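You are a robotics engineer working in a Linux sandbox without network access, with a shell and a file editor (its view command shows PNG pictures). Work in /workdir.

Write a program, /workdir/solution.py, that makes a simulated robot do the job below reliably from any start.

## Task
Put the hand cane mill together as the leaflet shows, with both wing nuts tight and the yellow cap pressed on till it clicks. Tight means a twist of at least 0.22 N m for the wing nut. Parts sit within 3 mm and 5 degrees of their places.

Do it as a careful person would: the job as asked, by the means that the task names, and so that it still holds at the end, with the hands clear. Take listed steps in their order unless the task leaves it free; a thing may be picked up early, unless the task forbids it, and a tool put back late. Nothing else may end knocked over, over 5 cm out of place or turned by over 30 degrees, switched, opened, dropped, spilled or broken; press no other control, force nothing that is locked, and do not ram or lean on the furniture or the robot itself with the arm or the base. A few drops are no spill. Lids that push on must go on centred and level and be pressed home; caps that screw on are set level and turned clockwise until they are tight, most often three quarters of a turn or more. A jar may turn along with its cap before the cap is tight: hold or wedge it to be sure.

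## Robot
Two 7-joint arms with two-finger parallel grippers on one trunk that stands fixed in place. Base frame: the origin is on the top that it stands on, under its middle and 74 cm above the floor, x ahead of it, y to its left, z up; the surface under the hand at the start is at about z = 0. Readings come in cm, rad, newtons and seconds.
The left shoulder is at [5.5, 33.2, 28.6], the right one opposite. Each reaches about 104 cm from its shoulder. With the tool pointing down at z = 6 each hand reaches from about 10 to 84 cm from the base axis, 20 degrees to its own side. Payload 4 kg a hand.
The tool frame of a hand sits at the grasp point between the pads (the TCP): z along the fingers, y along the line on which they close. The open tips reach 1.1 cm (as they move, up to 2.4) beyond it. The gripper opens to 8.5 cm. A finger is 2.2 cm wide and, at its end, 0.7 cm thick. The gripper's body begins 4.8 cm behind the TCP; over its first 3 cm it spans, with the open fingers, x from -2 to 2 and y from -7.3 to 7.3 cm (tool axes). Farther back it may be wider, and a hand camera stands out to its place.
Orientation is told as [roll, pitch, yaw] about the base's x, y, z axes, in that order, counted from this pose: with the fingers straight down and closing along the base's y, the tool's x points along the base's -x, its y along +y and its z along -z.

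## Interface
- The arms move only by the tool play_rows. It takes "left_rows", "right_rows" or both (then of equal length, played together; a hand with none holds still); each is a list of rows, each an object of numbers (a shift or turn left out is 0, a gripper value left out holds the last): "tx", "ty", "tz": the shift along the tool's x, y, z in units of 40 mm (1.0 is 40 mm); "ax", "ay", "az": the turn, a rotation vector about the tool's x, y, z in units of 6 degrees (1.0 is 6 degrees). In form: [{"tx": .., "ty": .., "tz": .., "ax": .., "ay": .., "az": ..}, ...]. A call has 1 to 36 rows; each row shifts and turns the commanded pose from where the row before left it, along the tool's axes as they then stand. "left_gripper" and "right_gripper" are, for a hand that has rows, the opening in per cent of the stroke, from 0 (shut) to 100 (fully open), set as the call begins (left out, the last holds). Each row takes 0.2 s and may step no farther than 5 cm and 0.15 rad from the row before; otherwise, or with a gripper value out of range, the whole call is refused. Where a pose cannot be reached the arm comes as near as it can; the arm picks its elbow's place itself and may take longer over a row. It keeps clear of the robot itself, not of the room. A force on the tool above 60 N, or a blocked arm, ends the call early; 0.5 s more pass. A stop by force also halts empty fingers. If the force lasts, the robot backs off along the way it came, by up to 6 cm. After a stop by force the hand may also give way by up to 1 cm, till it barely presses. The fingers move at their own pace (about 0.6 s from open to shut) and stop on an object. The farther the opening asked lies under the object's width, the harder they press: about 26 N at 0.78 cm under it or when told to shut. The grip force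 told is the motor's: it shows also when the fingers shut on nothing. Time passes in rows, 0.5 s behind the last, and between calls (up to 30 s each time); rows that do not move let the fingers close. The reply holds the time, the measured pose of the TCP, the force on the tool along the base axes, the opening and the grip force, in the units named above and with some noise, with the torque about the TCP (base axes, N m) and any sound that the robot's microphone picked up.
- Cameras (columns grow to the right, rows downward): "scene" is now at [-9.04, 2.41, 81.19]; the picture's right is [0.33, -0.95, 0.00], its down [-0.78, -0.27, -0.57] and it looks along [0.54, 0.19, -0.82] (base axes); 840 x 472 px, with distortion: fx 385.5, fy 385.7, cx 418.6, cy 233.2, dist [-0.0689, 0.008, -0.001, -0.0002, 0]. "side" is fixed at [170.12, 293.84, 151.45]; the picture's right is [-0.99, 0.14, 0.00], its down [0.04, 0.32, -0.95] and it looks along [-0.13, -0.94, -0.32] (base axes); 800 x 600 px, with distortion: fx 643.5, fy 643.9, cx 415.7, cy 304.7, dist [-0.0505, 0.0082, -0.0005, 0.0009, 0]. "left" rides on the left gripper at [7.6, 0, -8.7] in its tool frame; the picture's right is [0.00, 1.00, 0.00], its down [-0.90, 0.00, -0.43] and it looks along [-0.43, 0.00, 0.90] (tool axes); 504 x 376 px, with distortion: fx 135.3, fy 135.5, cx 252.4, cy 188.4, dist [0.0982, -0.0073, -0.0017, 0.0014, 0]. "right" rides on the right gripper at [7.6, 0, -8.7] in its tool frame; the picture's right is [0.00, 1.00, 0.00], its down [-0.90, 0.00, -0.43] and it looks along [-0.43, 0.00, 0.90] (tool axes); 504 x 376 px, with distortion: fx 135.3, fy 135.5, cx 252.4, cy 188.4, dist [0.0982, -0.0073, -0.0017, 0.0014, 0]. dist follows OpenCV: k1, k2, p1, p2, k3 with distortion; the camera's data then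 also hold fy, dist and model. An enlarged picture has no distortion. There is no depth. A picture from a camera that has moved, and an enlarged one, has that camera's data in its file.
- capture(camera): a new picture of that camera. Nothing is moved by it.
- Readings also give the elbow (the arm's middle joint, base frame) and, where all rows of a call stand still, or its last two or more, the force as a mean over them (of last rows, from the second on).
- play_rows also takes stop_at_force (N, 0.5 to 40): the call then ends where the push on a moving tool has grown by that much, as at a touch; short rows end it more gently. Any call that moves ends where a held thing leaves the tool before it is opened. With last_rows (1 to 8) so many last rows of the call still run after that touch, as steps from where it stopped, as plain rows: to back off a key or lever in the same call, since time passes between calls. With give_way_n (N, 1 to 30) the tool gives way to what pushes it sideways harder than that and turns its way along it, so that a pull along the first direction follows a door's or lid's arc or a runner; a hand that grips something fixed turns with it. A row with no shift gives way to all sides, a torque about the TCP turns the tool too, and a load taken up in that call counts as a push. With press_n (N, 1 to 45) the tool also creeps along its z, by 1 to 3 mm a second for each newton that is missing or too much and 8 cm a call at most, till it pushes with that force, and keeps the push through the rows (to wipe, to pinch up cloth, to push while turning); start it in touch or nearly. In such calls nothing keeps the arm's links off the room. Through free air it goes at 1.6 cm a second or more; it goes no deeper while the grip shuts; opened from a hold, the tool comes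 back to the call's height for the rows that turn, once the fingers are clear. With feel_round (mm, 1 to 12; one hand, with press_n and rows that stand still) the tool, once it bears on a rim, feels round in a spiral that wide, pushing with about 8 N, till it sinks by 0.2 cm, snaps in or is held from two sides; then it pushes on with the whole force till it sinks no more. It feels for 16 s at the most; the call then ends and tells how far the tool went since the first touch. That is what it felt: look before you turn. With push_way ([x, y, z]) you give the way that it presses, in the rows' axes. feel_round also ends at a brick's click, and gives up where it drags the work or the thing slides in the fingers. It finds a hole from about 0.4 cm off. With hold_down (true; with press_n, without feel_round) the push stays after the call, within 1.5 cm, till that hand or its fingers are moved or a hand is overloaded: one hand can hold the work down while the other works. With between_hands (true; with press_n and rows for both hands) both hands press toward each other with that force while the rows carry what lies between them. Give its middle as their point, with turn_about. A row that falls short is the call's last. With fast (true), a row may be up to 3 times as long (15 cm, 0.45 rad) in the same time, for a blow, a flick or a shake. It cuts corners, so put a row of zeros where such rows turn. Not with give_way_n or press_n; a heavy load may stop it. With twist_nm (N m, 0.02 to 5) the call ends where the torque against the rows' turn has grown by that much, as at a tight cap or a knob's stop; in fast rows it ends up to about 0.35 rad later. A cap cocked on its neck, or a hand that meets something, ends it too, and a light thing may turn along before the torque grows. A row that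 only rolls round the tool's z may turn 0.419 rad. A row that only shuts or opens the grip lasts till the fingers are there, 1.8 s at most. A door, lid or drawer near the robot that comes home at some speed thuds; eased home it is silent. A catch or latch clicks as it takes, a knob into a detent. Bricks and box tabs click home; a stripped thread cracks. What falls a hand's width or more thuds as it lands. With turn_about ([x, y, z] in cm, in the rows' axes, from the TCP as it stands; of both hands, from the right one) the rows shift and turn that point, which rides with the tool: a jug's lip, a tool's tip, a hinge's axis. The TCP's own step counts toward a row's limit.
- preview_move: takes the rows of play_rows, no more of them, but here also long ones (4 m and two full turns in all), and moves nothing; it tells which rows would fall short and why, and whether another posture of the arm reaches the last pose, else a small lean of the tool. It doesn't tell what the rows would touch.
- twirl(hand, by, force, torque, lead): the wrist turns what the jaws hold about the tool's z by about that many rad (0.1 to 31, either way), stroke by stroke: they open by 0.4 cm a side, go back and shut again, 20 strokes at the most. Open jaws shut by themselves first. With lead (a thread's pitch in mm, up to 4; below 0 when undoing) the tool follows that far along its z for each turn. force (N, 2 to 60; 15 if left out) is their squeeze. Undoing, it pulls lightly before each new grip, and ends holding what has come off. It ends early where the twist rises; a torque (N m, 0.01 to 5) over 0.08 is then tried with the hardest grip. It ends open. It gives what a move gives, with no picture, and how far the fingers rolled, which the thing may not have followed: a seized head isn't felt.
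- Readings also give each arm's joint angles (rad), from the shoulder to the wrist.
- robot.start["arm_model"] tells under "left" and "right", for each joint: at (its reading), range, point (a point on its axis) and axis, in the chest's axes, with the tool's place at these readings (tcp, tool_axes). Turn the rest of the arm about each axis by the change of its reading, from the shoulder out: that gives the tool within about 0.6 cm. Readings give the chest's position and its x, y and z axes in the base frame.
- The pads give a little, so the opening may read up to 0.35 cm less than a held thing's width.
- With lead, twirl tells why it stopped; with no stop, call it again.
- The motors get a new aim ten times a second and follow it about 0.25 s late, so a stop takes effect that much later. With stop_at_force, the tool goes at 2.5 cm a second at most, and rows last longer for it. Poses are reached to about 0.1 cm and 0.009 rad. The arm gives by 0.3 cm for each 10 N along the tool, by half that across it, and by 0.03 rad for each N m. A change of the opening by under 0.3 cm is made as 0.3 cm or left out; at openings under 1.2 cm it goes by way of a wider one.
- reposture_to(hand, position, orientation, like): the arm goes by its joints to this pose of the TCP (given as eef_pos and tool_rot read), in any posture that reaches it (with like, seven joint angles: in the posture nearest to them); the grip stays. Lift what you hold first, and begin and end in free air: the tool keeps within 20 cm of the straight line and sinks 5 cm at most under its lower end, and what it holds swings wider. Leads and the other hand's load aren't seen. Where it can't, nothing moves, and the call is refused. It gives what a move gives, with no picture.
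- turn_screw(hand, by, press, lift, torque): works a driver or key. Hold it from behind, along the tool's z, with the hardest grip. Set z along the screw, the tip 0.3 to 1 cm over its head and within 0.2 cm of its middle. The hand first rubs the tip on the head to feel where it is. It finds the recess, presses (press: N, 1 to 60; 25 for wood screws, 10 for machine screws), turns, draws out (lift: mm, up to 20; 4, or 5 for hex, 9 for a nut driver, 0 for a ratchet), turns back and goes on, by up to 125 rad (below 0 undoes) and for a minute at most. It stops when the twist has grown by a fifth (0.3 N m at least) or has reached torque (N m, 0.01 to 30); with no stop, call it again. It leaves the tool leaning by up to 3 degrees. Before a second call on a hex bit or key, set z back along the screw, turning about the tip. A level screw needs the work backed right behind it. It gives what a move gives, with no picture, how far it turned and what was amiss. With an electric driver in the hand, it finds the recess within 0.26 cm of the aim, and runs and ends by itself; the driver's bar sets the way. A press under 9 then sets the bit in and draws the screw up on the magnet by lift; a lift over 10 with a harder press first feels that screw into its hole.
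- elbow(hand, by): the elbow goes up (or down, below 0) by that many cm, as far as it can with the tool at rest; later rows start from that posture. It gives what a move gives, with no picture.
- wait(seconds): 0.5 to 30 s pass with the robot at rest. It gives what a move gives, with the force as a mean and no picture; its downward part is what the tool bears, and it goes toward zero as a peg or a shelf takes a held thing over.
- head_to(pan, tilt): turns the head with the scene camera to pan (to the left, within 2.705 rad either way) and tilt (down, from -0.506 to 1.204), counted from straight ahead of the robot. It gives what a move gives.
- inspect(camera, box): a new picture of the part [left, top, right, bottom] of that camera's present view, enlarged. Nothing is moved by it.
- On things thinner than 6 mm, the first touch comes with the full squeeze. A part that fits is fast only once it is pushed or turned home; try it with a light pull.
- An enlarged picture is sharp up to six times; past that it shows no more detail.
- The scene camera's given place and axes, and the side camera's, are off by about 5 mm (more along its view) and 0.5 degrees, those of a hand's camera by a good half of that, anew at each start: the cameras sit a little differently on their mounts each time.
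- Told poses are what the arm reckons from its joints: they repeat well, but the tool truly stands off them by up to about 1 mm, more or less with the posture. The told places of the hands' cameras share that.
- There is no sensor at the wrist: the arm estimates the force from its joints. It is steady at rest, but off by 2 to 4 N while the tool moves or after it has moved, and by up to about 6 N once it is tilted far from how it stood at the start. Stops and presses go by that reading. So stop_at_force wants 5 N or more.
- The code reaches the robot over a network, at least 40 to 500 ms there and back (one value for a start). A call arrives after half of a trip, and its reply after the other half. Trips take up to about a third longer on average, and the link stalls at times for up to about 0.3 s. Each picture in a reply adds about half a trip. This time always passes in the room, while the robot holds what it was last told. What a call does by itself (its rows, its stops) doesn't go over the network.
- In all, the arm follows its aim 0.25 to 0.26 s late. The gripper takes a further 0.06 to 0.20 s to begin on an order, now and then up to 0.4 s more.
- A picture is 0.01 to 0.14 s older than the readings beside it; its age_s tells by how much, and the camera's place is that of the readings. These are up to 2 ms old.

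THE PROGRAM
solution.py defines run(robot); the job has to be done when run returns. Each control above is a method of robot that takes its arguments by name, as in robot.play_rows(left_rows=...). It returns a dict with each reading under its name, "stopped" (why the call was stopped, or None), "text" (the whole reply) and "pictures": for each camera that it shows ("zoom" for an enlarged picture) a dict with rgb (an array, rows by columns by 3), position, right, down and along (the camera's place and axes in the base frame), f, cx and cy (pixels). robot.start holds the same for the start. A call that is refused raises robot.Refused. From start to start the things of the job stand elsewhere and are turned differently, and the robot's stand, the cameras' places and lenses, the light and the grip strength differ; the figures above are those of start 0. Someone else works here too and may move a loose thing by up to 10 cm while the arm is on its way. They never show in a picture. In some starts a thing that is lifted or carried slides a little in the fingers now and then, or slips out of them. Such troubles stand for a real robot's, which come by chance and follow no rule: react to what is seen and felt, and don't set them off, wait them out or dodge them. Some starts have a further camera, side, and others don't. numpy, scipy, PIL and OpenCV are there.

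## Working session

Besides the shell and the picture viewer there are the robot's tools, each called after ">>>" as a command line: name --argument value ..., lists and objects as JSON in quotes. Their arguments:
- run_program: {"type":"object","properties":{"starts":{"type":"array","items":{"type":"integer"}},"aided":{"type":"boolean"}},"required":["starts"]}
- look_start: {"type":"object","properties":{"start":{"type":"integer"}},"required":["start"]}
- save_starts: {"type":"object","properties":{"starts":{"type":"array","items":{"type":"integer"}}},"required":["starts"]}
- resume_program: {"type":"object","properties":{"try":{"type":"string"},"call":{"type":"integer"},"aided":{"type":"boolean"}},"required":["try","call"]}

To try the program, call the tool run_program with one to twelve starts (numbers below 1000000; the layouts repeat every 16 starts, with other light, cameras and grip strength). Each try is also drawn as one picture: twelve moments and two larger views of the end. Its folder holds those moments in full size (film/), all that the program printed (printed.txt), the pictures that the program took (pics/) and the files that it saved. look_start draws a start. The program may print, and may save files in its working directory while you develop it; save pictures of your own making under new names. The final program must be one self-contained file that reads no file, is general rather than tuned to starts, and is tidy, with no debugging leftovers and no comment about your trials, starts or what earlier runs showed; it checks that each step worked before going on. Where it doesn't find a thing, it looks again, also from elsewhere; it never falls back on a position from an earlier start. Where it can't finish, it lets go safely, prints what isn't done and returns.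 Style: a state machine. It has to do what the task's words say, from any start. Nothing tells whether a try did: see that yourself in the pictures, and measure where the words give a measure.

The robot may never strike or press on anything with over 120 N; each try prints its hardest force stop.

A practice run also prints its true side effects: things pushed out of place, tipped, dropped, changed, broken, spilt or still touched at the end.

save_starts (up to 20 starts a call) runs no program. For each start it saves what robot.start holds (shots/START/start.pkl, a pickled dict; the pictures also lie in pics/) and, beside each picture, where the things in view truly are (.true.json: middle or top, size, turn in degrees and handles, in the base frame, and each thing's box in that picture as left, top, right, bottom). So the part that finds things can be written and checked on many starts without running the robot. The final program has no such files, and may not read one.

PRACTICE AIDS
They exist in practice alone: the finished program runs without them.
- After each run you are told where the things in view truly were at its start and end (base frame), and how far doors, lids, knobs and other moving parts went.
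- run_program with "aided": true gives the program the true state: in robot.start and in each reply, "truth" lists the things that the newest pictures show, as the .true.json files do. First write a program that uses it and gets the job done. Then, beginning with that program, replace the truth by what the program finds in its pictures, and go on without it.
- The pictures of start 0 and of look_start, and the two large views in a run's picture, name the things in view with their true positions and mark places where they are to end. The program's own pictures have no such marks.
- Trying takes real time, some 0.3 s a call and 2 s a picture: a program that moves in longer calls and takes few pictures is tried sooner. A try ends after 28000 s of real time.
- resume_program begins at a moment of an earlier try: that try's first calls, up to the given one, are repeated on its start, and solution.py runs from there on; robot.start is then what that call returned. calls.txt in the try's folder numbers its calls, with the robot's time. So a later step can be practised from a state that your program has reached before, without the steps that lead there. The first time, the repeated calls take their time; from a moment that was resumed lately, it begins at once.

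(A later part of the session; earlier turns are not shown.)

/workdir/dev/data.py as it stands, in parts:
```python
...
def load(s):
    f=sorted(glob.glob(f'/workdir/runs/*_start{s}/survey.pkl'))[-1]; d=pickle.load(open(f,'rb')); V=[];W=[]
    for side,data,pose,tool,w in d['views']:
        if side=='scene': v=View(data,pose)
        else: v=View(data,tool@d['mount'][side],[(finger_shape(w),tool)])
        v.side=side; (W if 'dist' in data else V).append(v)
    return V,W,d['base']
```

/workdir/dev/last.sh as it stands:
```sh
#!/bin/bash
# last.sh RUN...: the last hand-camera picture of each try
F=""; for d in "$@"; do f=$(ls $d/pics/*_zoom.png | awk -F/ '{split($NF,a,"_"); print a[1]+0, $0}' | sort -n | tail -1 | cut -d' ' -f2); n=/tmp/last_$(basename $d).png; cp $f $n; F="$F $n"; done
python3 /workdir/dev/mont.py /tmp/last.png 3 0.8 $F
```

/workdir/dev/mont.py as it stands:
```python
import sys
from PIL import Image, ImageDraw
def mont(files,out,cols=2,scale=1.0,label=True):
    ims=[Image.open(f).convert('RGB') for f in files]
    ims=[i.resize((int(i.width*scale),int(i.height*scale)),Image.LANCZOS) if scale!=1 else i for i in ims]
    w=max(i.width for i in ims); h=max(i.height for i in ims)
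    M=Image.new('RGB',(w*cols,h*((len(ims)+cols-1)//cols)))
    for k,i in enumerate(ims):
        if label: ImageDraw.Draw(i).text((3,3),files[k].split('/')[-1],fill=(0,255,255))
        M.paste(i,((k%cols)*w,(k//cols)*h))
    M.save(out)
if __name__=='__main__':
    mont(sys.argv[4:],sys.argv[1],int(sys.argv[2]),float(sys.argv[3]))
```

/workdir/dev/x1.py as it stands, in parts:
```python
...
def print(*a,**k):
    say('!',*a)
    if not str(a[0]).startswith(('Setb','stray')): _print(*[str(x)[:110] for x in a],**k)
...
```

View /tmp/m.png

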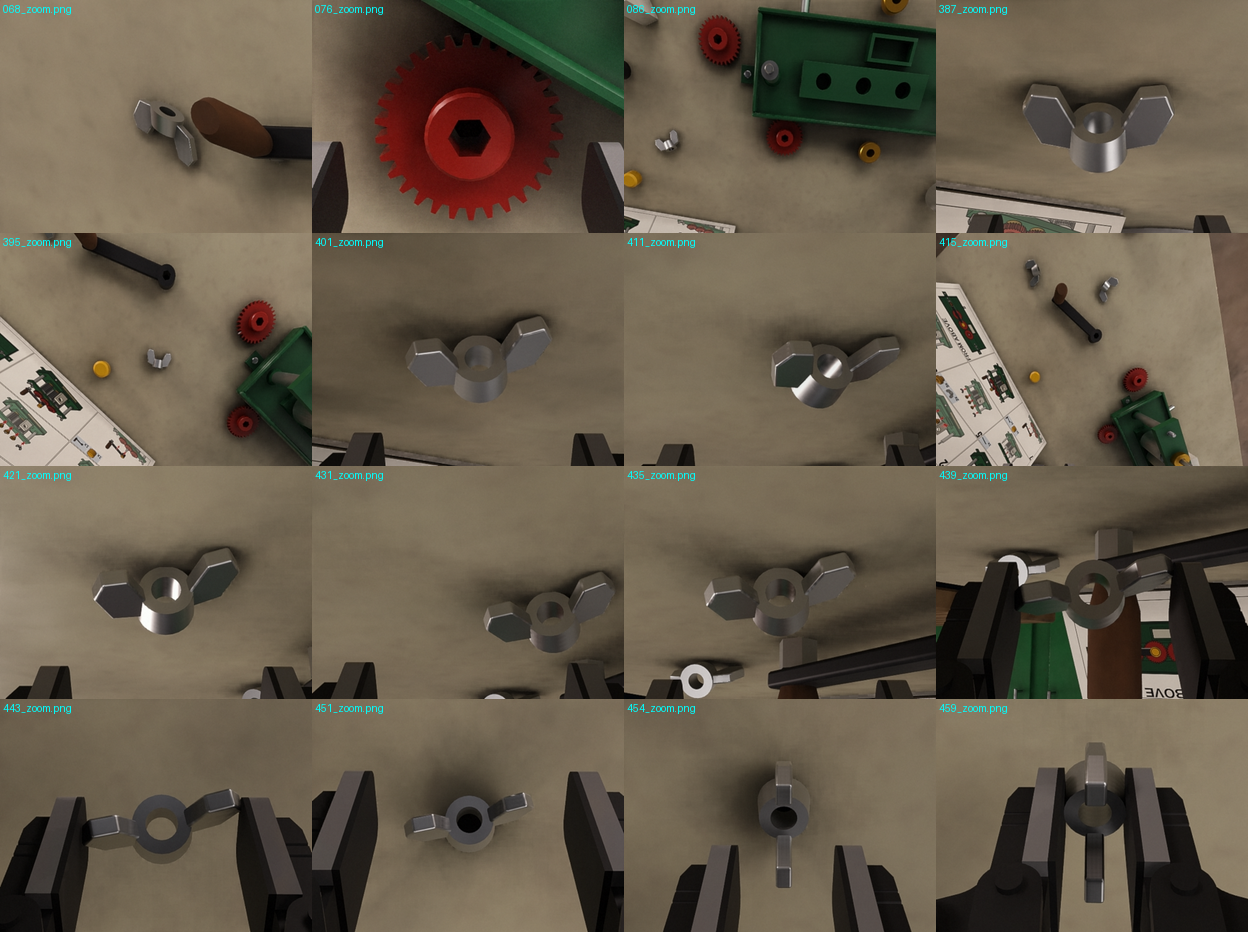

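>>> run_program --starts '[137,138,139,140,141,142]'

```text
start 137: the program ran to its end; ended at 1549 s after 623 calls; force stops 0; side effects: none; picture: runs/077_start137/film.png
truly, at the start (base frame, cm): flanged bush middle [62.5, 34.2, 1.3], turned -30.0 degrees; flanged bush middle [49.8, -14.3, 1.3], turned 102.0 degrees; flanged bush middle [21.2, 20.1, 1.3], turned -139.0 degrees; flanged bush middle [61.6, 17.8, 1.3], turned 126.0 degrees; flanged bush middle [54.0, -8.5, 1.3], turned -154.0 degrees; flanged bush middle [18.4, -21.6, 1.3], turned -158.0 degrees; short-shaft roller middle [50.1, 3.8, 2.6], turned 93.0 degrees; gear middle [29.1, 24.9, 1.2], turned 165.0 degrees; long-shaft roller middle [24.3, 8.6, 9.4], turned 34.0 degrees; gear middle [59.2, 44.2, 1.2], turned -12.0 degrees; short-shaft roller middle [42.6, -3.7, 7.7], turned -89.0 degrees; gear middle [29.8, 74.6, 1.2], turned -78.0 degrees; bearing plate middle [53.3, 21.5, 0.7], turned -84.0 degrees; crank middle [28.6, 47.6, 3.9], turned -71.0 degrees; cane guide middle [41.6, 56.3, 4.5], turned 60.0 degrees; wing nut middle [43.4, 75.9, 0.7], turned 99.0 degrees
truly, at the end (base frame, cm): flanged bush middle [40.0, 19.6, 15.6], turned 23.0 degrees; flanged bush middle [40.0, 19.5, 4.6], turned -52.0 degrees; flanged bush middle [40.0, 30.5, 15.6], turned 8.0 degrees; flanged bush middle [40.1, 30.5, 4.6], turned 141.0 degrees; flanged bush middle [40.1, 25.0, 4.6], turned -91.0 degrees; flanged bush middle [40.1, 25.0, 15.6], turned -111.0 degrees; short-shaft roller middle [40.1, 30.5, 11.5], turned -180.0 degrees; gear middle [40.1, 30.5, 18.0], turned -6.0 degrees; long-shaft roller middle [40.0, 24.9, 13.2], turned 151.0 degrees; gear middle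 [40.1, 25.0, 18.0], turned 39.0 degrees; short-shaft roller middle [40.0, 19.6, 11.5], turned 0.0 degrees; gear middle [40.0, 19.6, 18.0], turned -126.0 degrees; bearing plate middle [40.0, 25.0, 14.9], turned 90.0 degrees; crank middle [40.0, 30.6, 22.9], turned 91.0 degrees; cane guide middle [44.4, 22.2, 7.7], turned 90.0 degrees; wing nut middle [40.0, 37.5, 16.9], turned -81.0 degrees
Setback: the bush is not where it was
Setback: the left arm was stopped in row 8 (left hand): the held thing left the tool; the commanded pose is now the measured one
The mill is put together.

start 138: the program ran to its end; ended at 1367 s after 603 calls; force stops 0; side effects: none; picture: runs/077_start138/film.png
truly, at the start (base frame, cm): flanged bush middle [53.6, -13.0, 1.3], turned 103.0 degrees; flanged bush middle [54.2, 23.8, 1.3], turned 172.0 degrees; flanged bush middle [47.5, -23.7, 1.3], turned 90.0 degrees; flanged bush middle [33.9, -26.7, 1.3], turned 131.0 degrees; flanged bush middle [58.5, -3.9, 1.3], turned -67.0 degrees; flanged bush middle [60.9, -16.2, 1.3], turned 54.0 degrees; short-shaft roller middle [46.1, -8.9, 7.7], turned -5.0 degrees; gear middle [48.3, 62.6, 1.2], turned -24.0 degrees; long-shaft roller middle [51.0, 1.8, 9.4], turned -8.0 degrees; gear middle [47.8, 44.2, 1.2], turned 76.0 degrees; short-shaft roller middle [50.7, 11.5, 7.7], turned 47.0 degrees; gear middle [57.9, 40.8, 1.2], turned 49.0 degrees; bearing plate middle [22.1, 23.7, 0.7], turned -119.0 degrees; crank middle [31.6, 47.2, 3.9], turned -177.0 degrees; cane guide middle [61.1, 66.7, 4.5], turned -104.0 degrees; wing nut middle [43.3, 51.3, 0.7], turned 9.0 degrees
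truly, at the end (base frame, cm): flanged bush middle [40.1, 25.1, 15.5], turned -23.0 degrees; flanged bush middle [40.1, 19.5, 15.6], turned 111.0 degrees; flanged bush middle [40.0, 19.5, 4.6], turned 89.0 degrees; flanged bush middle [40.0, 30.5, 15.6], turned -149.0 degrees; flanged bush middle [40.0, 25.1, 4.6], turned -48.0 degrees; flanged bush middle [40.0, 30.6, 4.6], turned -96.0 degrees; short-shaft roller middle [40.0, 30.6, 11.5], turned 110.0 degrees; gear middle [40.0, 19.5, 18.0], turned 126.0 degrees; long-shaft roller middle [40.0, 25.1, 13.2], turned 96.0 degrees; gear middle [40.0, 30.6, 18.0], turned 43.0 degrees; short-shaft roller middle [40.0, 19.5, 11.5], turned 122.0 degrees; gear middle [40.1, 25.1, 18.0], turned 100.0 degrees; bearing plate middle [40.0, 25.0, 14.9], turned 90.0 degrees; crank middle [39.5, 30.8, 22.9], turned 96.0 degrees; cane guide middle [44.5, 22.3, 7.7], turned 91.0 degrees; wing nut middle [40.0, 12.5, 16.8], turned -151.0 degrees
The mill is put together.

start 139: the program ran to its end; ended at 1474 s after 653 calls; force stops 0; side effects: none; picture: runs/077_start139/film.png
truly, at the start (base frame, cm): flanged bush middle [40.8, -15.5, 1.3], turned -111.0 degrees; flanged bush middle [30.8, 32.7, 1.3], turned -104.0 degrees; flanged bush middle [36.4, -7.6, 1.3], turned 23.0 degrees; flanged bush middle [37.3, -21.1, 1.3], turned 5.0 degrees; flanged bush middle [40.1, 7.6, 1.3], turned -146.0 degrees; flanged bush middle [26.7, 7.7, 1.3], turned -75.0 degrees; short-shaft roller middle [25.2, -18.5, 2.6], turned 75.0 degrees; gear middle [37.0, 49.1, 1.2], turned 165.0 degrees; long-shaft roller middle [31.7, -7.9, 2.6], turned -126.0 degrees; gear middle [20.0, 63.7, 1.2], turned 154.0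 degrees; short-shaft roller middle [6.7, 18.5, 7.7], turned -147.0 degrees; gear middle [24.5, 79.5, 1.2], turned 175.0 degrees; bearing plate middle [36.5, 25.0, 0.7], turned 90.0 degrees; crank middle [20.6, 46.6, 3.9], turned -68.0 degrees; cane guide middle [9.8, 65.7, 4.5], turned 159.0 degrees; wing nut middle [28.4, 45.9, 0.7], turned -78.0 degrees
truly, at the end (base frame, cm): flanged bush middle [20.0, 19.6, 4.6], turned -23.0 degrees; flanged bush middle [20.0, 30.6, 4.6], turned -113.0 degrees; flanged bush middle [20.1, 25.0, 15.5], turned -67.0 degrees; flanged bush middle [20.1, 25.0, 4.6], turned -17.0 degrees; flanged bush middle [20.0, 30.6, 15.5], turned 128.0 degrees; flanged bush middle [20.0, 19.6, 15.6], turned -46.0 degrees; short-shaft roller middle [20.0, 30.6, 11.5], turned -118.0 degrees; gear middle [20.0, 30.6, 18.0], turned -127.0 degrees; long-shaft roller middle [20.1, 25.0, 13.2], turned 150.0 degrees; gear middle [20.0, 19.6, 18.0], turned -54.0 degrees; short-shaft roller middle [20.0, 19.6, 11.5], turned -106.0 degrees; gear middle [20.2, 25.0, 18.0], turned 36.0 degrees; bearing plate middle [20.0, 25.1, 14.9], turned 90.0 degrees; crank middle [20.1, 30.7, 22.9], turned 90.0 degrees; cane guide middle [24.5, 22.3, 7.7], turned 90.0 degrees; wing nut middle [20.0, 37.5, 16.8], turned 89.0 degrees
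The mill is put together.

start 140: the program ran to its end; ended at 1519 s after 665 calls; force stops 0; side effects: none; picture: runs/077_start140/film.png
truly, at the start (base frame, cm): flanged bush middle [29.4, 20.6, 1.3], turned -41.0 degrees; flanged bush middle [20.0, 11.6, 1.3], turned -86.0 degrees; flanged bush middle [54.7, -13.3, 1.3], turned -122.0 degrees; flanged bush middle [59.0, 7.0, 1.3], turned -105.0 degrees; flanged bush middle [49.2, -4.0, 1.3], turned 31.0 degrees; flanged bush middle [33.4, -27.9, 1.3], turned 58.0 degrees; short-shaft roller middle [26.7, 12.9, 2.6], turned 176.0 degrees; gear middle [29.8, 31.2, 1.2], turned -32.0 degrees; long-shaft roller middle [47.5, 4.2, 9.4], turned 77.0 degrees; gear middle [33.3, 47.8, 1.2], turned 96.0 degrees; short-shaft roller middle [41.5, -9.2, 7.7], turned 120.0 degrees; gear middle [26.7, 67.0, 1.2], turned -91.0 degrees; bearing plate middle [57.2, 27.5, 0.7], turned 85.0 degrees; crank middle [55.5, 68.4, 3.9], turned -68.0 degrees; cane guide middle [41.5, 47.8, 4.5], turned -69.0 degrees; wing nut middle [41.9, 79.2, 0.7], turned 179.0 degrees
truly, at the end (base frame, cm): flanged bush middle [40.0, 30.5, 15.6], turned 13.0 degrees; flanged bush middle [40.1, 19.6, 15.6], turned -146.0 degrees; flanged bush middle [40.1, 24.9, 4.6], turned -72.0 degrees; flanged bush middle [40.0, 30.5, 4.6], turned 114.0 degrees; flanged bush middle [40.0, 24.9, 15.6], turned 67.0 degrees; flanged bush middle [40.1, 19.5, 4.6], turned 68.0 degrees; short-shaft roller middle [40.0, 30.4, 11.5], turned -118.0 degrees; gear middle [40.0, 30.4, 18.0], turned -6.0 degrees; long-shaft roller middle [40.0, 24.9, 13.2], turned -149.0 degrees; gear middle [40.1, 24.9, 18.0], turned 35.0 degrees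; short-shaft roller middle [40.1, 19.6, 11.5], turned -105.0 degrees; gear middle [40.1, 19.6, 18.0], turned -174.0 degrees; bearing plate middle [40.0, 25.0, 14.9], turned 90.0 degrees; crank middle [40.0, 30.6, 22.9], turned 91.0 degrees; cane guide middle [44.5, 22.3, 7.7], turned -90.0 degrees; wing nut middle [40.0, 37.5, 16.9], turned -82.0 degrees
The mill is put together.

start 141: the program ran to its end; ended at 1587 s after 643 calls; force stops 0; side effects: none; picture: runs/077_start141/film.png
truly, at the start (base frame, cm): flanged bush middle [54.8, 11.6, 1.3], turned 86.0 degrees; flanged bush middle [16.4, 5.5, 1.3], turned -89.0 degrees; flanged bush middle [27.1, 13.8, 1.3], turned 49.0 degrees; flanged bush middle [46.3, -13.3, 1.3], turned -74.0 degrees; flanged bush middle [54.6, -1.9, 1.3], turned -173.0 degrees; flanged bush middle [55.2, -16.4, 1.3], turned 154.0 degrees; short-shaft roller middle [23.5, -33.1, 7.7], turned -30.0 degrees; gear middle [46.8, 66.5, 1.2], turned -164.0 degrees; long-shaft roller middle [51.3, -30.3, 9.4], turned 179.0 degrees; gear middle [18.6, 16.6, 1.2], turned -31.0 degrees; short-shaft roller middle [38.9, -5.4, 2.6], turned -86.0 degrees; gear middle [54.3, 53.7, 1.2], turned 139.0 degrees; bearing plate middle [46.9, 15.0, 0.7], turned 89.0 degrees; crank middle [34.4, 46.4, 3.9], turned -174.0 degrees; cane guide middle [34.8, 61.2, 4.5], turned -53.0 degrees; wing nut middle [34.6, 54.1, 0.7], turned -132.0 degrees
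truly, at the end (base frame, cm): flanged bush middle [35.1, 14.5, 15.6], turned 148.0 degrees; flanged bush middle [35.0, 25.6, 15.6], turned -14.0 degrees; flanged bush middle [35.0, 20.0, 4.6], turned 172.0 degrees; flanged bush middle [35.1, 14.5, 4.6], turned 92.0 degrees; flanged bush middle [34.9, 20.1, 15.6], turned -114.0 degrees; flanged bush middle [35.0, 25.6, 4.6], turned 173.0 degrees; short-shaft roller middle [35.1, 14.5, 11.5], turned -106.0 degrees; gear middle [34.8, 20.1, 18.0], turned -83.0 degrees; long-shaft roller middle [34.9, 20.1, 13.3], turned -87.0 degrees; gear middle [35.0, 25.6, 18.0], turned 90.0 degrees; short-shaft roller middle [35.0, 25.6, 11.5], turned 38.0 degrees; gear middle [35.1, 14.5, 18.0], turned -54.0 degrees; bearing plate middle [35.0, 20.0, 14.9], turned 90.0 degrees; crank middle [34.4, 25.9, 22.8], turned 94.0 degrees; cane guide middle [39.5, 17.3, 7.7], turned 90.0 degrees; wing nut middle [35.0, 7.5, 16.8], turned -120.0 degrees
The mill is put together.

start 142: the program ran to its end; ended at 1444 s after 612 calls; force stops 0; side effects: none; picture: runs/077_start142/film.png
truly, at the start (base frame, cm): flanged bush middle [44.1, -10.8, 1.3], turned -37.0 degrees; flanged bush middle [20.7, -23.4, 1.3], turned 9.0 degrees; flanged bush middle [8.4, 17.5, 1.3], turned 164.0 degrees; flanged bush middle [41.4, 31.6, 1.3], turned -88.0 degrees; flanged bush middle [34.5, -2.7, 1.3], turned 61.0 degrees; flanged bush middle [18.8, 16.3, 1.3], turned -159.0 degrees; short-shaft roller middle [48.1, -2.7, 7.7], turned 19.0 degrees; gear middle [18.9, 26.9, 1.2], turned -131.0 degrees; long-shaft roller middle [36.4, -11.2, 9.4], turned 49.0 degrees; gear middle [39.3, 53.0, 1.2], turned 178.0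 degrees; short-shaft roller middle [36.3, -25.3, 7.7], turned -43.0 degrees; gear middle [25.7, 58.9, 1.2], turned 77.0 degrees; bearing plate middle [50.3, 21.2, 0.7], turned 87.0 degrees; crank middle [42.6, 72.0, 3.9], turned -165.0 degrees; cane guide middle [41.5, 40.2, 4.5], turned -7.0 degrees; wing nut middle [44.9, 53.9, 0.7], turned -79.0 degrees
truly, at the end (base frame, cm): flanged bush middle [29.9, 24.9, 15.6], turned 158.0 degrees; flanged bush middle [30.0, 24.9, 4.6], turned -36.0 degrees; flanged bush middle [30.0, 19.5, 15.6], turned -113.0 degrees; flanged bush middle [30.0, 19.5, 4.6], turned -44.0 degrees; flanged bush middle [30.0, 30.5, 4.6], turned 141.0 degrees; short-shaft roller middle [30.0, 19.6, 11.5], turned 13.0 degrees; gear middle [30.0, 30.5, 18.0], turned -90.0 degrees; long-shaft roller middle [30.0, 24.9, 13.2], turned 96.0 degrees; gear middle [30.0, 19.6, 18.0], turned 6.0 degrees; short-shaft roller middle [30.0, 30.5, 11.5], turned -30.0 degrees; gear middle [29.9, 24.9, 18.0], turned -24.0 degrees; bearing plate middle [29.9, 25.0, 14.9], turned 90.0 degrees; crank middle [29.3, 30.6, 22.9], turned 96.0 degrees; cane guide middle [34.5, 22.2, 7.7], turned -91.0 degrees; wing nut middle [30.0, 37.5, 16.8], turned -83.0 degrees; wing nut middle [30.0, 12.5, 16.8], turned -62.0 degrees
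The mill is put together.
```

```bash
cd /workdir; dev/last.sh runs/077_*; ls pics | head -40; ls start0/pics; ls shots | head -3; python3 -c "
import json,glob
f=sorted(glob.glob('shots/*/pics/*scene.true.json'))[0]; d=json.load(open(f)); print(f); print(json.dumps(d)[:200]); 
for t in (d if isinstance(d,list) else d.get('things',d)):
    if 'crank' in str(t): print(t)
"; ls runs | head -30
```

```text
000_left.json
000_left.png
000_right.json
000_right.png
000_scene.json
000_scene.png
000_side.json
000_side.png
0
1
10
shots/0/pics/000_scene.true.json
{"time_s": 0.0, "things": [{"name": "flanged bush", "centre": [50.0, 9.6, 1.3], "size": [3.2, 3.2, 2.5], "yaw": 90.0, "tilt": 0, "foot_top_z": [0.0, 2.5], "box": [461, 216, 473, 230]}, {"name": "flang
{'name': 'crank', 'centre': [53.2, 69.4, 3.9], 'size': [13.4, 2.7, 7.8], 'yaw': 132.0, 'tilt': 0, 'foot_top_z': [0.0, 7.8], 'box': [243, 147, 288, 171]}
002_start6
003_start6
004_start6
005_start0
006_start2
007_start0
008_start0
009_start0
009_start1
010_start2
010_start3
010_start4
010_start5
010_start6
010_start7
010_start8
011_start2
012_start2
013_start2
014_start2
015_start2
016_start2
017_start2
018_start2
019_start2
020_start2
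021_start2
022_start2
023_start2
024_start2
```

View /tmp/last.png

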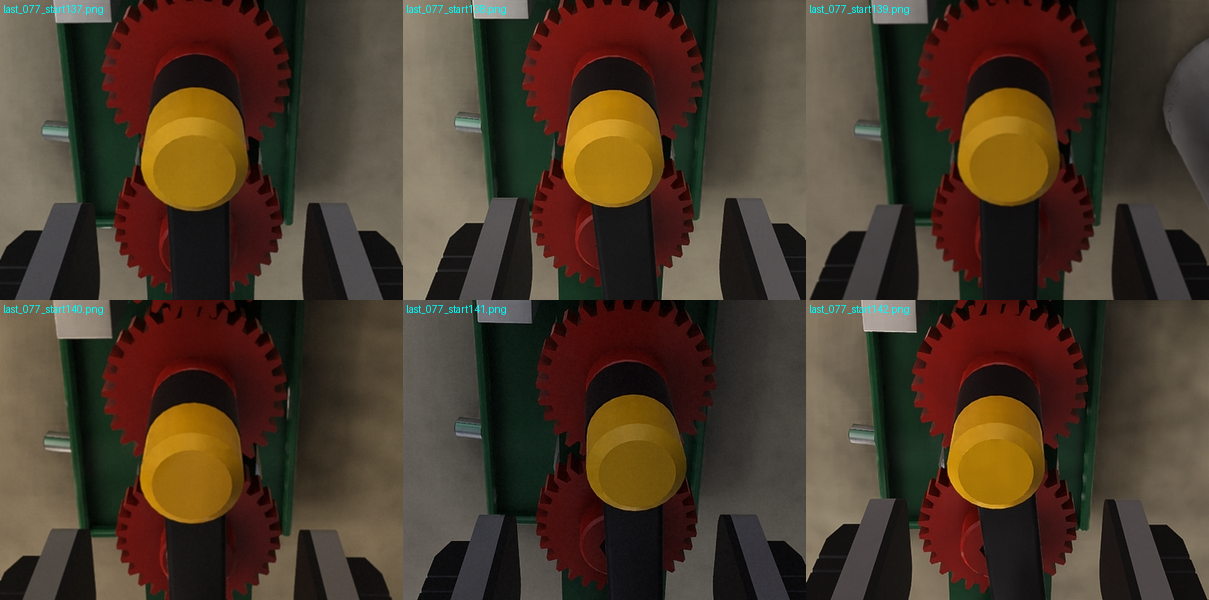

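View /workdir/start0/pics/000_scene.png

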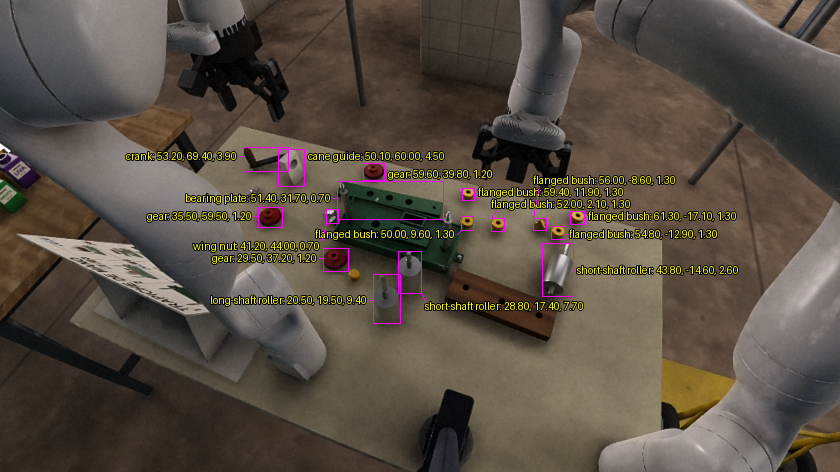

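```bash
cd /workdir; ls runs/002_start6 runs/002_start6/pics runs/003_start6/pics runs/004_start6/pics 2>/dev/null | grep -v json | head -70; ls /tmp/*leaf* dev/*leaf* 2>/dev/null
```

```text
runs/002_start6:
calls.txt
film
film.png
pics
printed.txt
solution.py

runs/002_start6/pics:
000_left.png
000_right.png
000_scene.png
000_side.png
001_zoom.png
002_left.png
003_zoom.png
004_zoom.png

runs/003_start6/pics:
000_left.png
000_right.png
000_scene.png
000_side.png
003_left.png
006_left.png
007_zoom.png

runs/004_start6/pics:
000_left.png
000_right.png
000_scene.png
000_side.png
005_left.png
006_zoom.png
007_zoom.png
008_zoom.png
010_left.png
011_zoom.png
012_zoom.png
013_zoom.png
016_left.png
017_zoom.png
018_zoom.png
019_zoom.png
```

```bash
cd /workdir; python3 dev/mont.py /tmp/m.png 3 0.8 runs/002_start6/pics/00[134]_zoom.png runs/003_start6/pics/007_zoom.png runs/004_start6/pics/0{06,07,08,11,12,13,17,18}_zoom.png
```

```text
(no output)
```

View /tmp/m.png

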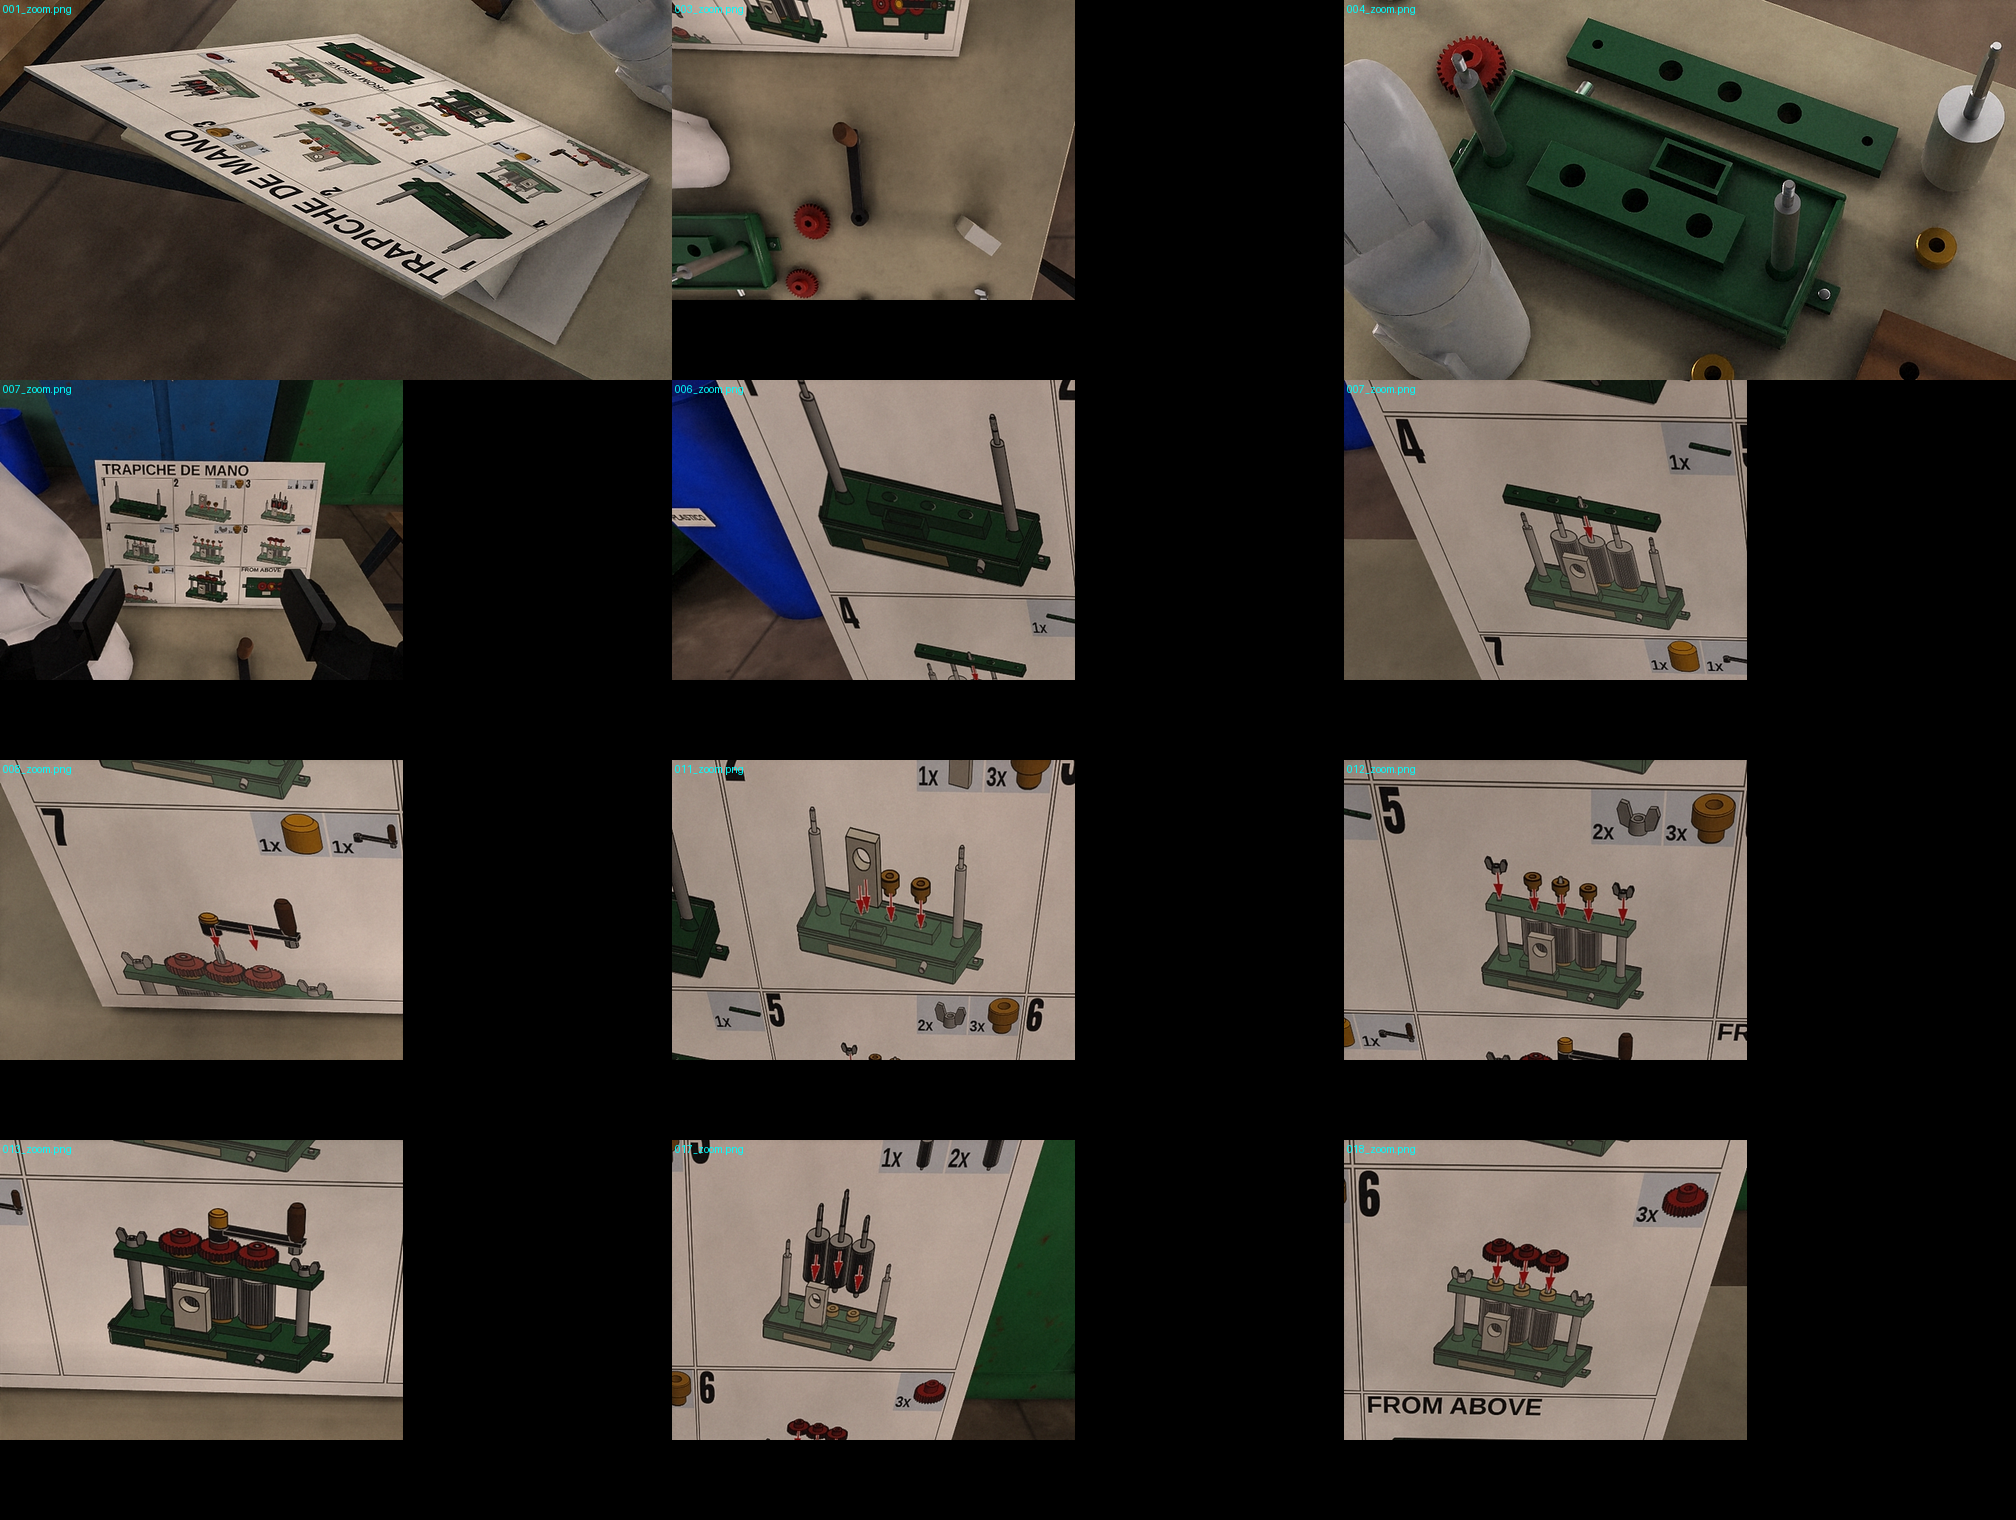

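```bash
cd /workdir; ls runs/*/log.txt | tail -12; for f in $(ls runs/*/log.txt | tail -40); do if grep -q "CHOOSE.* crank" $f; then echo "== $f"; awk '/CHOOSE 1[0-9] crank/{p=1} /CHOOSE [0-9]+ cap/{p=0} p' $f | cut -c1-170 | tail -9; fi; done | tail -90; grep -n "CRANK" src/e_kinds.py -A6 | head -30
```

```text
runs/054_start68/log.txt
runs/054_start69/log.txt
runs/056_start81/log.txt
runs/057_start113/log.txt
runs/057_start81/log.txt
runs/061_start82/log.txt
runs/062_start82/log.txt
runs/065_start108/log.txt
runs/066_start108/log.txt
runs/067_start108/log.txt
runs/068_start108/log.txt
runs/072_start117/log.txt
== runs/054_start68/log.txt
575 check 0.89 [.01 -.00 .01 -.08 .05 .21] 1.80 -3.30
575 aim 0.68 [.00 -.00 .01 .00 -.00 .03]
576 line 1 [-.04 .02 -.05 .24 -.13 -.48]
577 lower True 2.03
578 wiggle None [-.04 .04 1.0 .84 .27 -.28]
579 check 0.81 [.05 .02 -.03 .19 -9.1 .16] 1.80 2.90
580 level [.00 .00 .00 -8.3 .49 -.02] [-.01 -.06 -.20 -.10 -.13 .44]
581 lower True -0.04
584 sits 0.86 [.03 -.10 .10 -4.4 -.27 .81]
== runs/054_start69/log.txt
609 check 0.85 [-.00 .01 .00 -.02 .00 -.11] 1.80 -1.40
609 aim 0.63 [.04 .12 .02 -.00 .00 -.01]
613 line 3 [-.05 -.07 -.01 .75 .28 -.39]
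614 lower True 2.00
615 wiggle None [-.05 -.08 1.2 .15 .18 .00]
616 check 0.84 [.01 .01 -.01 -.18 -2.2 -.43] 1.80 3.10
617 level [.00 .00 .00 -2.0 -.02 .00] [-.01 -.02 -.15 .06 -.11 -.70]
618 lower False -0.05
621 sits 0.86 [-.00 -.08 .04 -1.6 -.58 1.3]
== runs/056_start81/log.txt
757 check 0.87 [.00 -.01 .01 -.09 .02 .11] 1.80 -0.20
757 aim 0.66 [.08 -.00 .01 .00 .00 -.07]
758 line 1 [.03 -.03 .02 .33 .02 .33]
759 lower 2.07
760 wiggle None [.09 -.04 1.4 .47 -.12 .13]
761 check 0.87 [.09 .01 -.05 .12 -11.3 -.35] 1.80 4.60
762 level [.00 .00 .00 -7.5 7.9 -.02] [-.05 -.00 -.14 -.17 .23 -.24]
763 lower 0.01
766 sits 0.85 [.01 -.15 .12 -3.6 3.1 .86]
== runs/057_start113/log.txt
615 lower 2.11
616 wiggle None [.02 -.07 .75 .02 .30 -.48]
617 check 0.88 [.01 -.01 -.01 .13 -1.3 .36] 1.81 1.80
618 lower 0.76
619 feel None [-.10 -.02 .06 -1.2 .77 -1.3]
620 check 0.86 [-.00 .01 -.01 -.00 -1.2 .09] 1.81 3.40
621 level [.00 .00 .00 -2.1 1.6 .00] [.00 .01 -.02 -.16 -.18 -1.6]
622 lower 0.07
625 sits 0.88 [-.07 -.07 .16 -4.0 3.1 8.7]
== runs/057_start81/log.txt
635 check 0.88 [.00 -.01 .00 -.19 -.02 .33] 1.80 -0.90
635 aim 0.67 [.04 -.04 .02 .00 .00 .21]
638 line 3 [.03 .01 .05 -.07 -.13 -.36]
639 lower 1.79
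640 wiggle None [.00 .05 1.3 .35 -.27 -.36]
641 check 0.87 [.09 .00 -.04 -.10 -11.0 .04] 1.80 5.40
642 level [.00 .00 .00 -7.5 7.4 .00] [.03 -.05 -.14 -.06 -.00 -.50]
643 lower 0.02
646 sits 0.85 [-.11 -.10 .12 -3.5 2.8 .86]
== runs/061_start82/log.txt
556 check 0.86 [.00 -.02 .00 -.16 .02 .39] 1.79 -2.50
556 aim 0.63 [.11 .00 .01 -.00 .00 -.16]
558 line 2 [.02 -.03 -.04 .58 -.14 -.60]
559 lower 1.95
560 wiggle None [.05 -.06 .97 1.1 .07 -.60]
561 check 0.84 [.08 -.00 -.02 .16 -9.7 .20] 1.79 1.00
562 level [.00 .00 .00 -8.6 .15 -.01] [-.02 -.06 -.16 -1.0 -.08 -.33]
563 lower -0.03
566 sits 0.84 [.02 -.10 .07 -4.0 -.41 .48]
== runs/062_start82/log.txt
567 check 0.87 [.00 -.02 -.00 -.21 -.04 .32] 1.79 -1.40
567 aim 0.63 [.03 -.13 -.00 .00 .00 .05]
570 line 3 [-.00 .01 .02 .68 -.08 -.59]
571 lower 1.98
572 wiggle None [-.05 .01 .92 .77 .13 -.59]
573 check 0.84 [.06 .01 -.01 -.53 -8.4 -.21] 1.79 1.50
574 level [.00 .00 .00 -7.6 -.53 .02] [.02 -.01 -.16 -.11 .07 .24]
575 lower -0.05
578 sits 0.83 [.00 .04 .06 -4.2 -.50 1.1]
== runs/067_start108/log.txt
653 check 0.85 [.00 -.03 .00 -.25 -.17 .74] 1.80 -1.40
653 aim 0.67 [-.01 .12 .00 .00 .00 -.00]
654 line 1 [-.04 .01 .04 .31 -.17 -.55]
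655 lower 1.80
656 wiggle None [-.08 .02 1.0 1.2 .33 -.95]
657 check 0.82 [.09 .01 -.03 -.24 -10.8 -.19] 1.80 2.70
658 level [.00 .00 .00 -9.6 .11 -.00] [.03 -.03 -.06 -1.1 -.82 -.39]
659 lower -0.02
662 sits 0.85 [-.01 -.15 .09 -4.0 -.18 1.0]
== runs/072_start117/log.txt
208 check 0.85 [.00 -.01 .00 -.15 -.02 .24] 1.79 0.40
208 aim 0.65 [-.06 .08 .01 .00 .00 .21]
209 line 1 [.02 -.01 .01 -.02 .02 -.21]
210 lower 1.84
211 wiggle None [.03 .09 1.4 .48 -.47 -1.0]
212 check 0.87 [.08 .01 -.05 .52 -10.7 -.23] 1.79 10.10
213 level [.00 .00 .00 -10.2 .05 .00] [-.01 -.04 -.31 -.15 .03 .20]
214 lower 0.01
217 sits 0.83 [.11 -.10 .13 -4.4 -.88 8.2]
121:CRANK = Kind("crank", 1, crank_shape(), "black", (4.5, 0, 1.4), 1.0, [(UPRIGHT, FULL), (ON_FACE, FULL), (ON_BACK, FULL)], 0.55,
122-             grips=holds(1.7, (2.3, 0, 0.9), (0, 20), (180,)) + holds(1.7, (2.3, 0, 0.9), (0, 20, -20), cost=0.3)
123-             + holds(2.3, (11, 0, 4.3), (45, -45), (90, -90), depth=0.9, cost=1.0, aside=0.35, fits=False)
124-             + holds(2.3, (11, 0, 4.8), (0,), (90, -90), ON_FACE, 0.9, 1.0, fits=False)
125-             + holds(2.3, (11, 0, 4.8), (0,), (90, -90), ON_BACK, 0.9, 1.0, fits=False))
126-SHORT = Kind("short roller", 2, roller_shape(False), "pale", (0, 0, 7.7), 2.6, [(UPRIGHT, 0), (ON_SIDE, FULL)], 0.3, 24, ROLLER_HOLDS)
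127-LONG = Kind("long roller", 1, roller_shape(True), "pale", (0, 0, 7.7), 2.6, [(UPRIGHT, 0), (ON_SIDE, FULL)], 0.3, 24, ROLLER_HOLDS)
--
140:PARTS = (PLATE, GEAR, BUSH, CAP, CRANK, SHORT, LONG, GUIDE, NUT)
```

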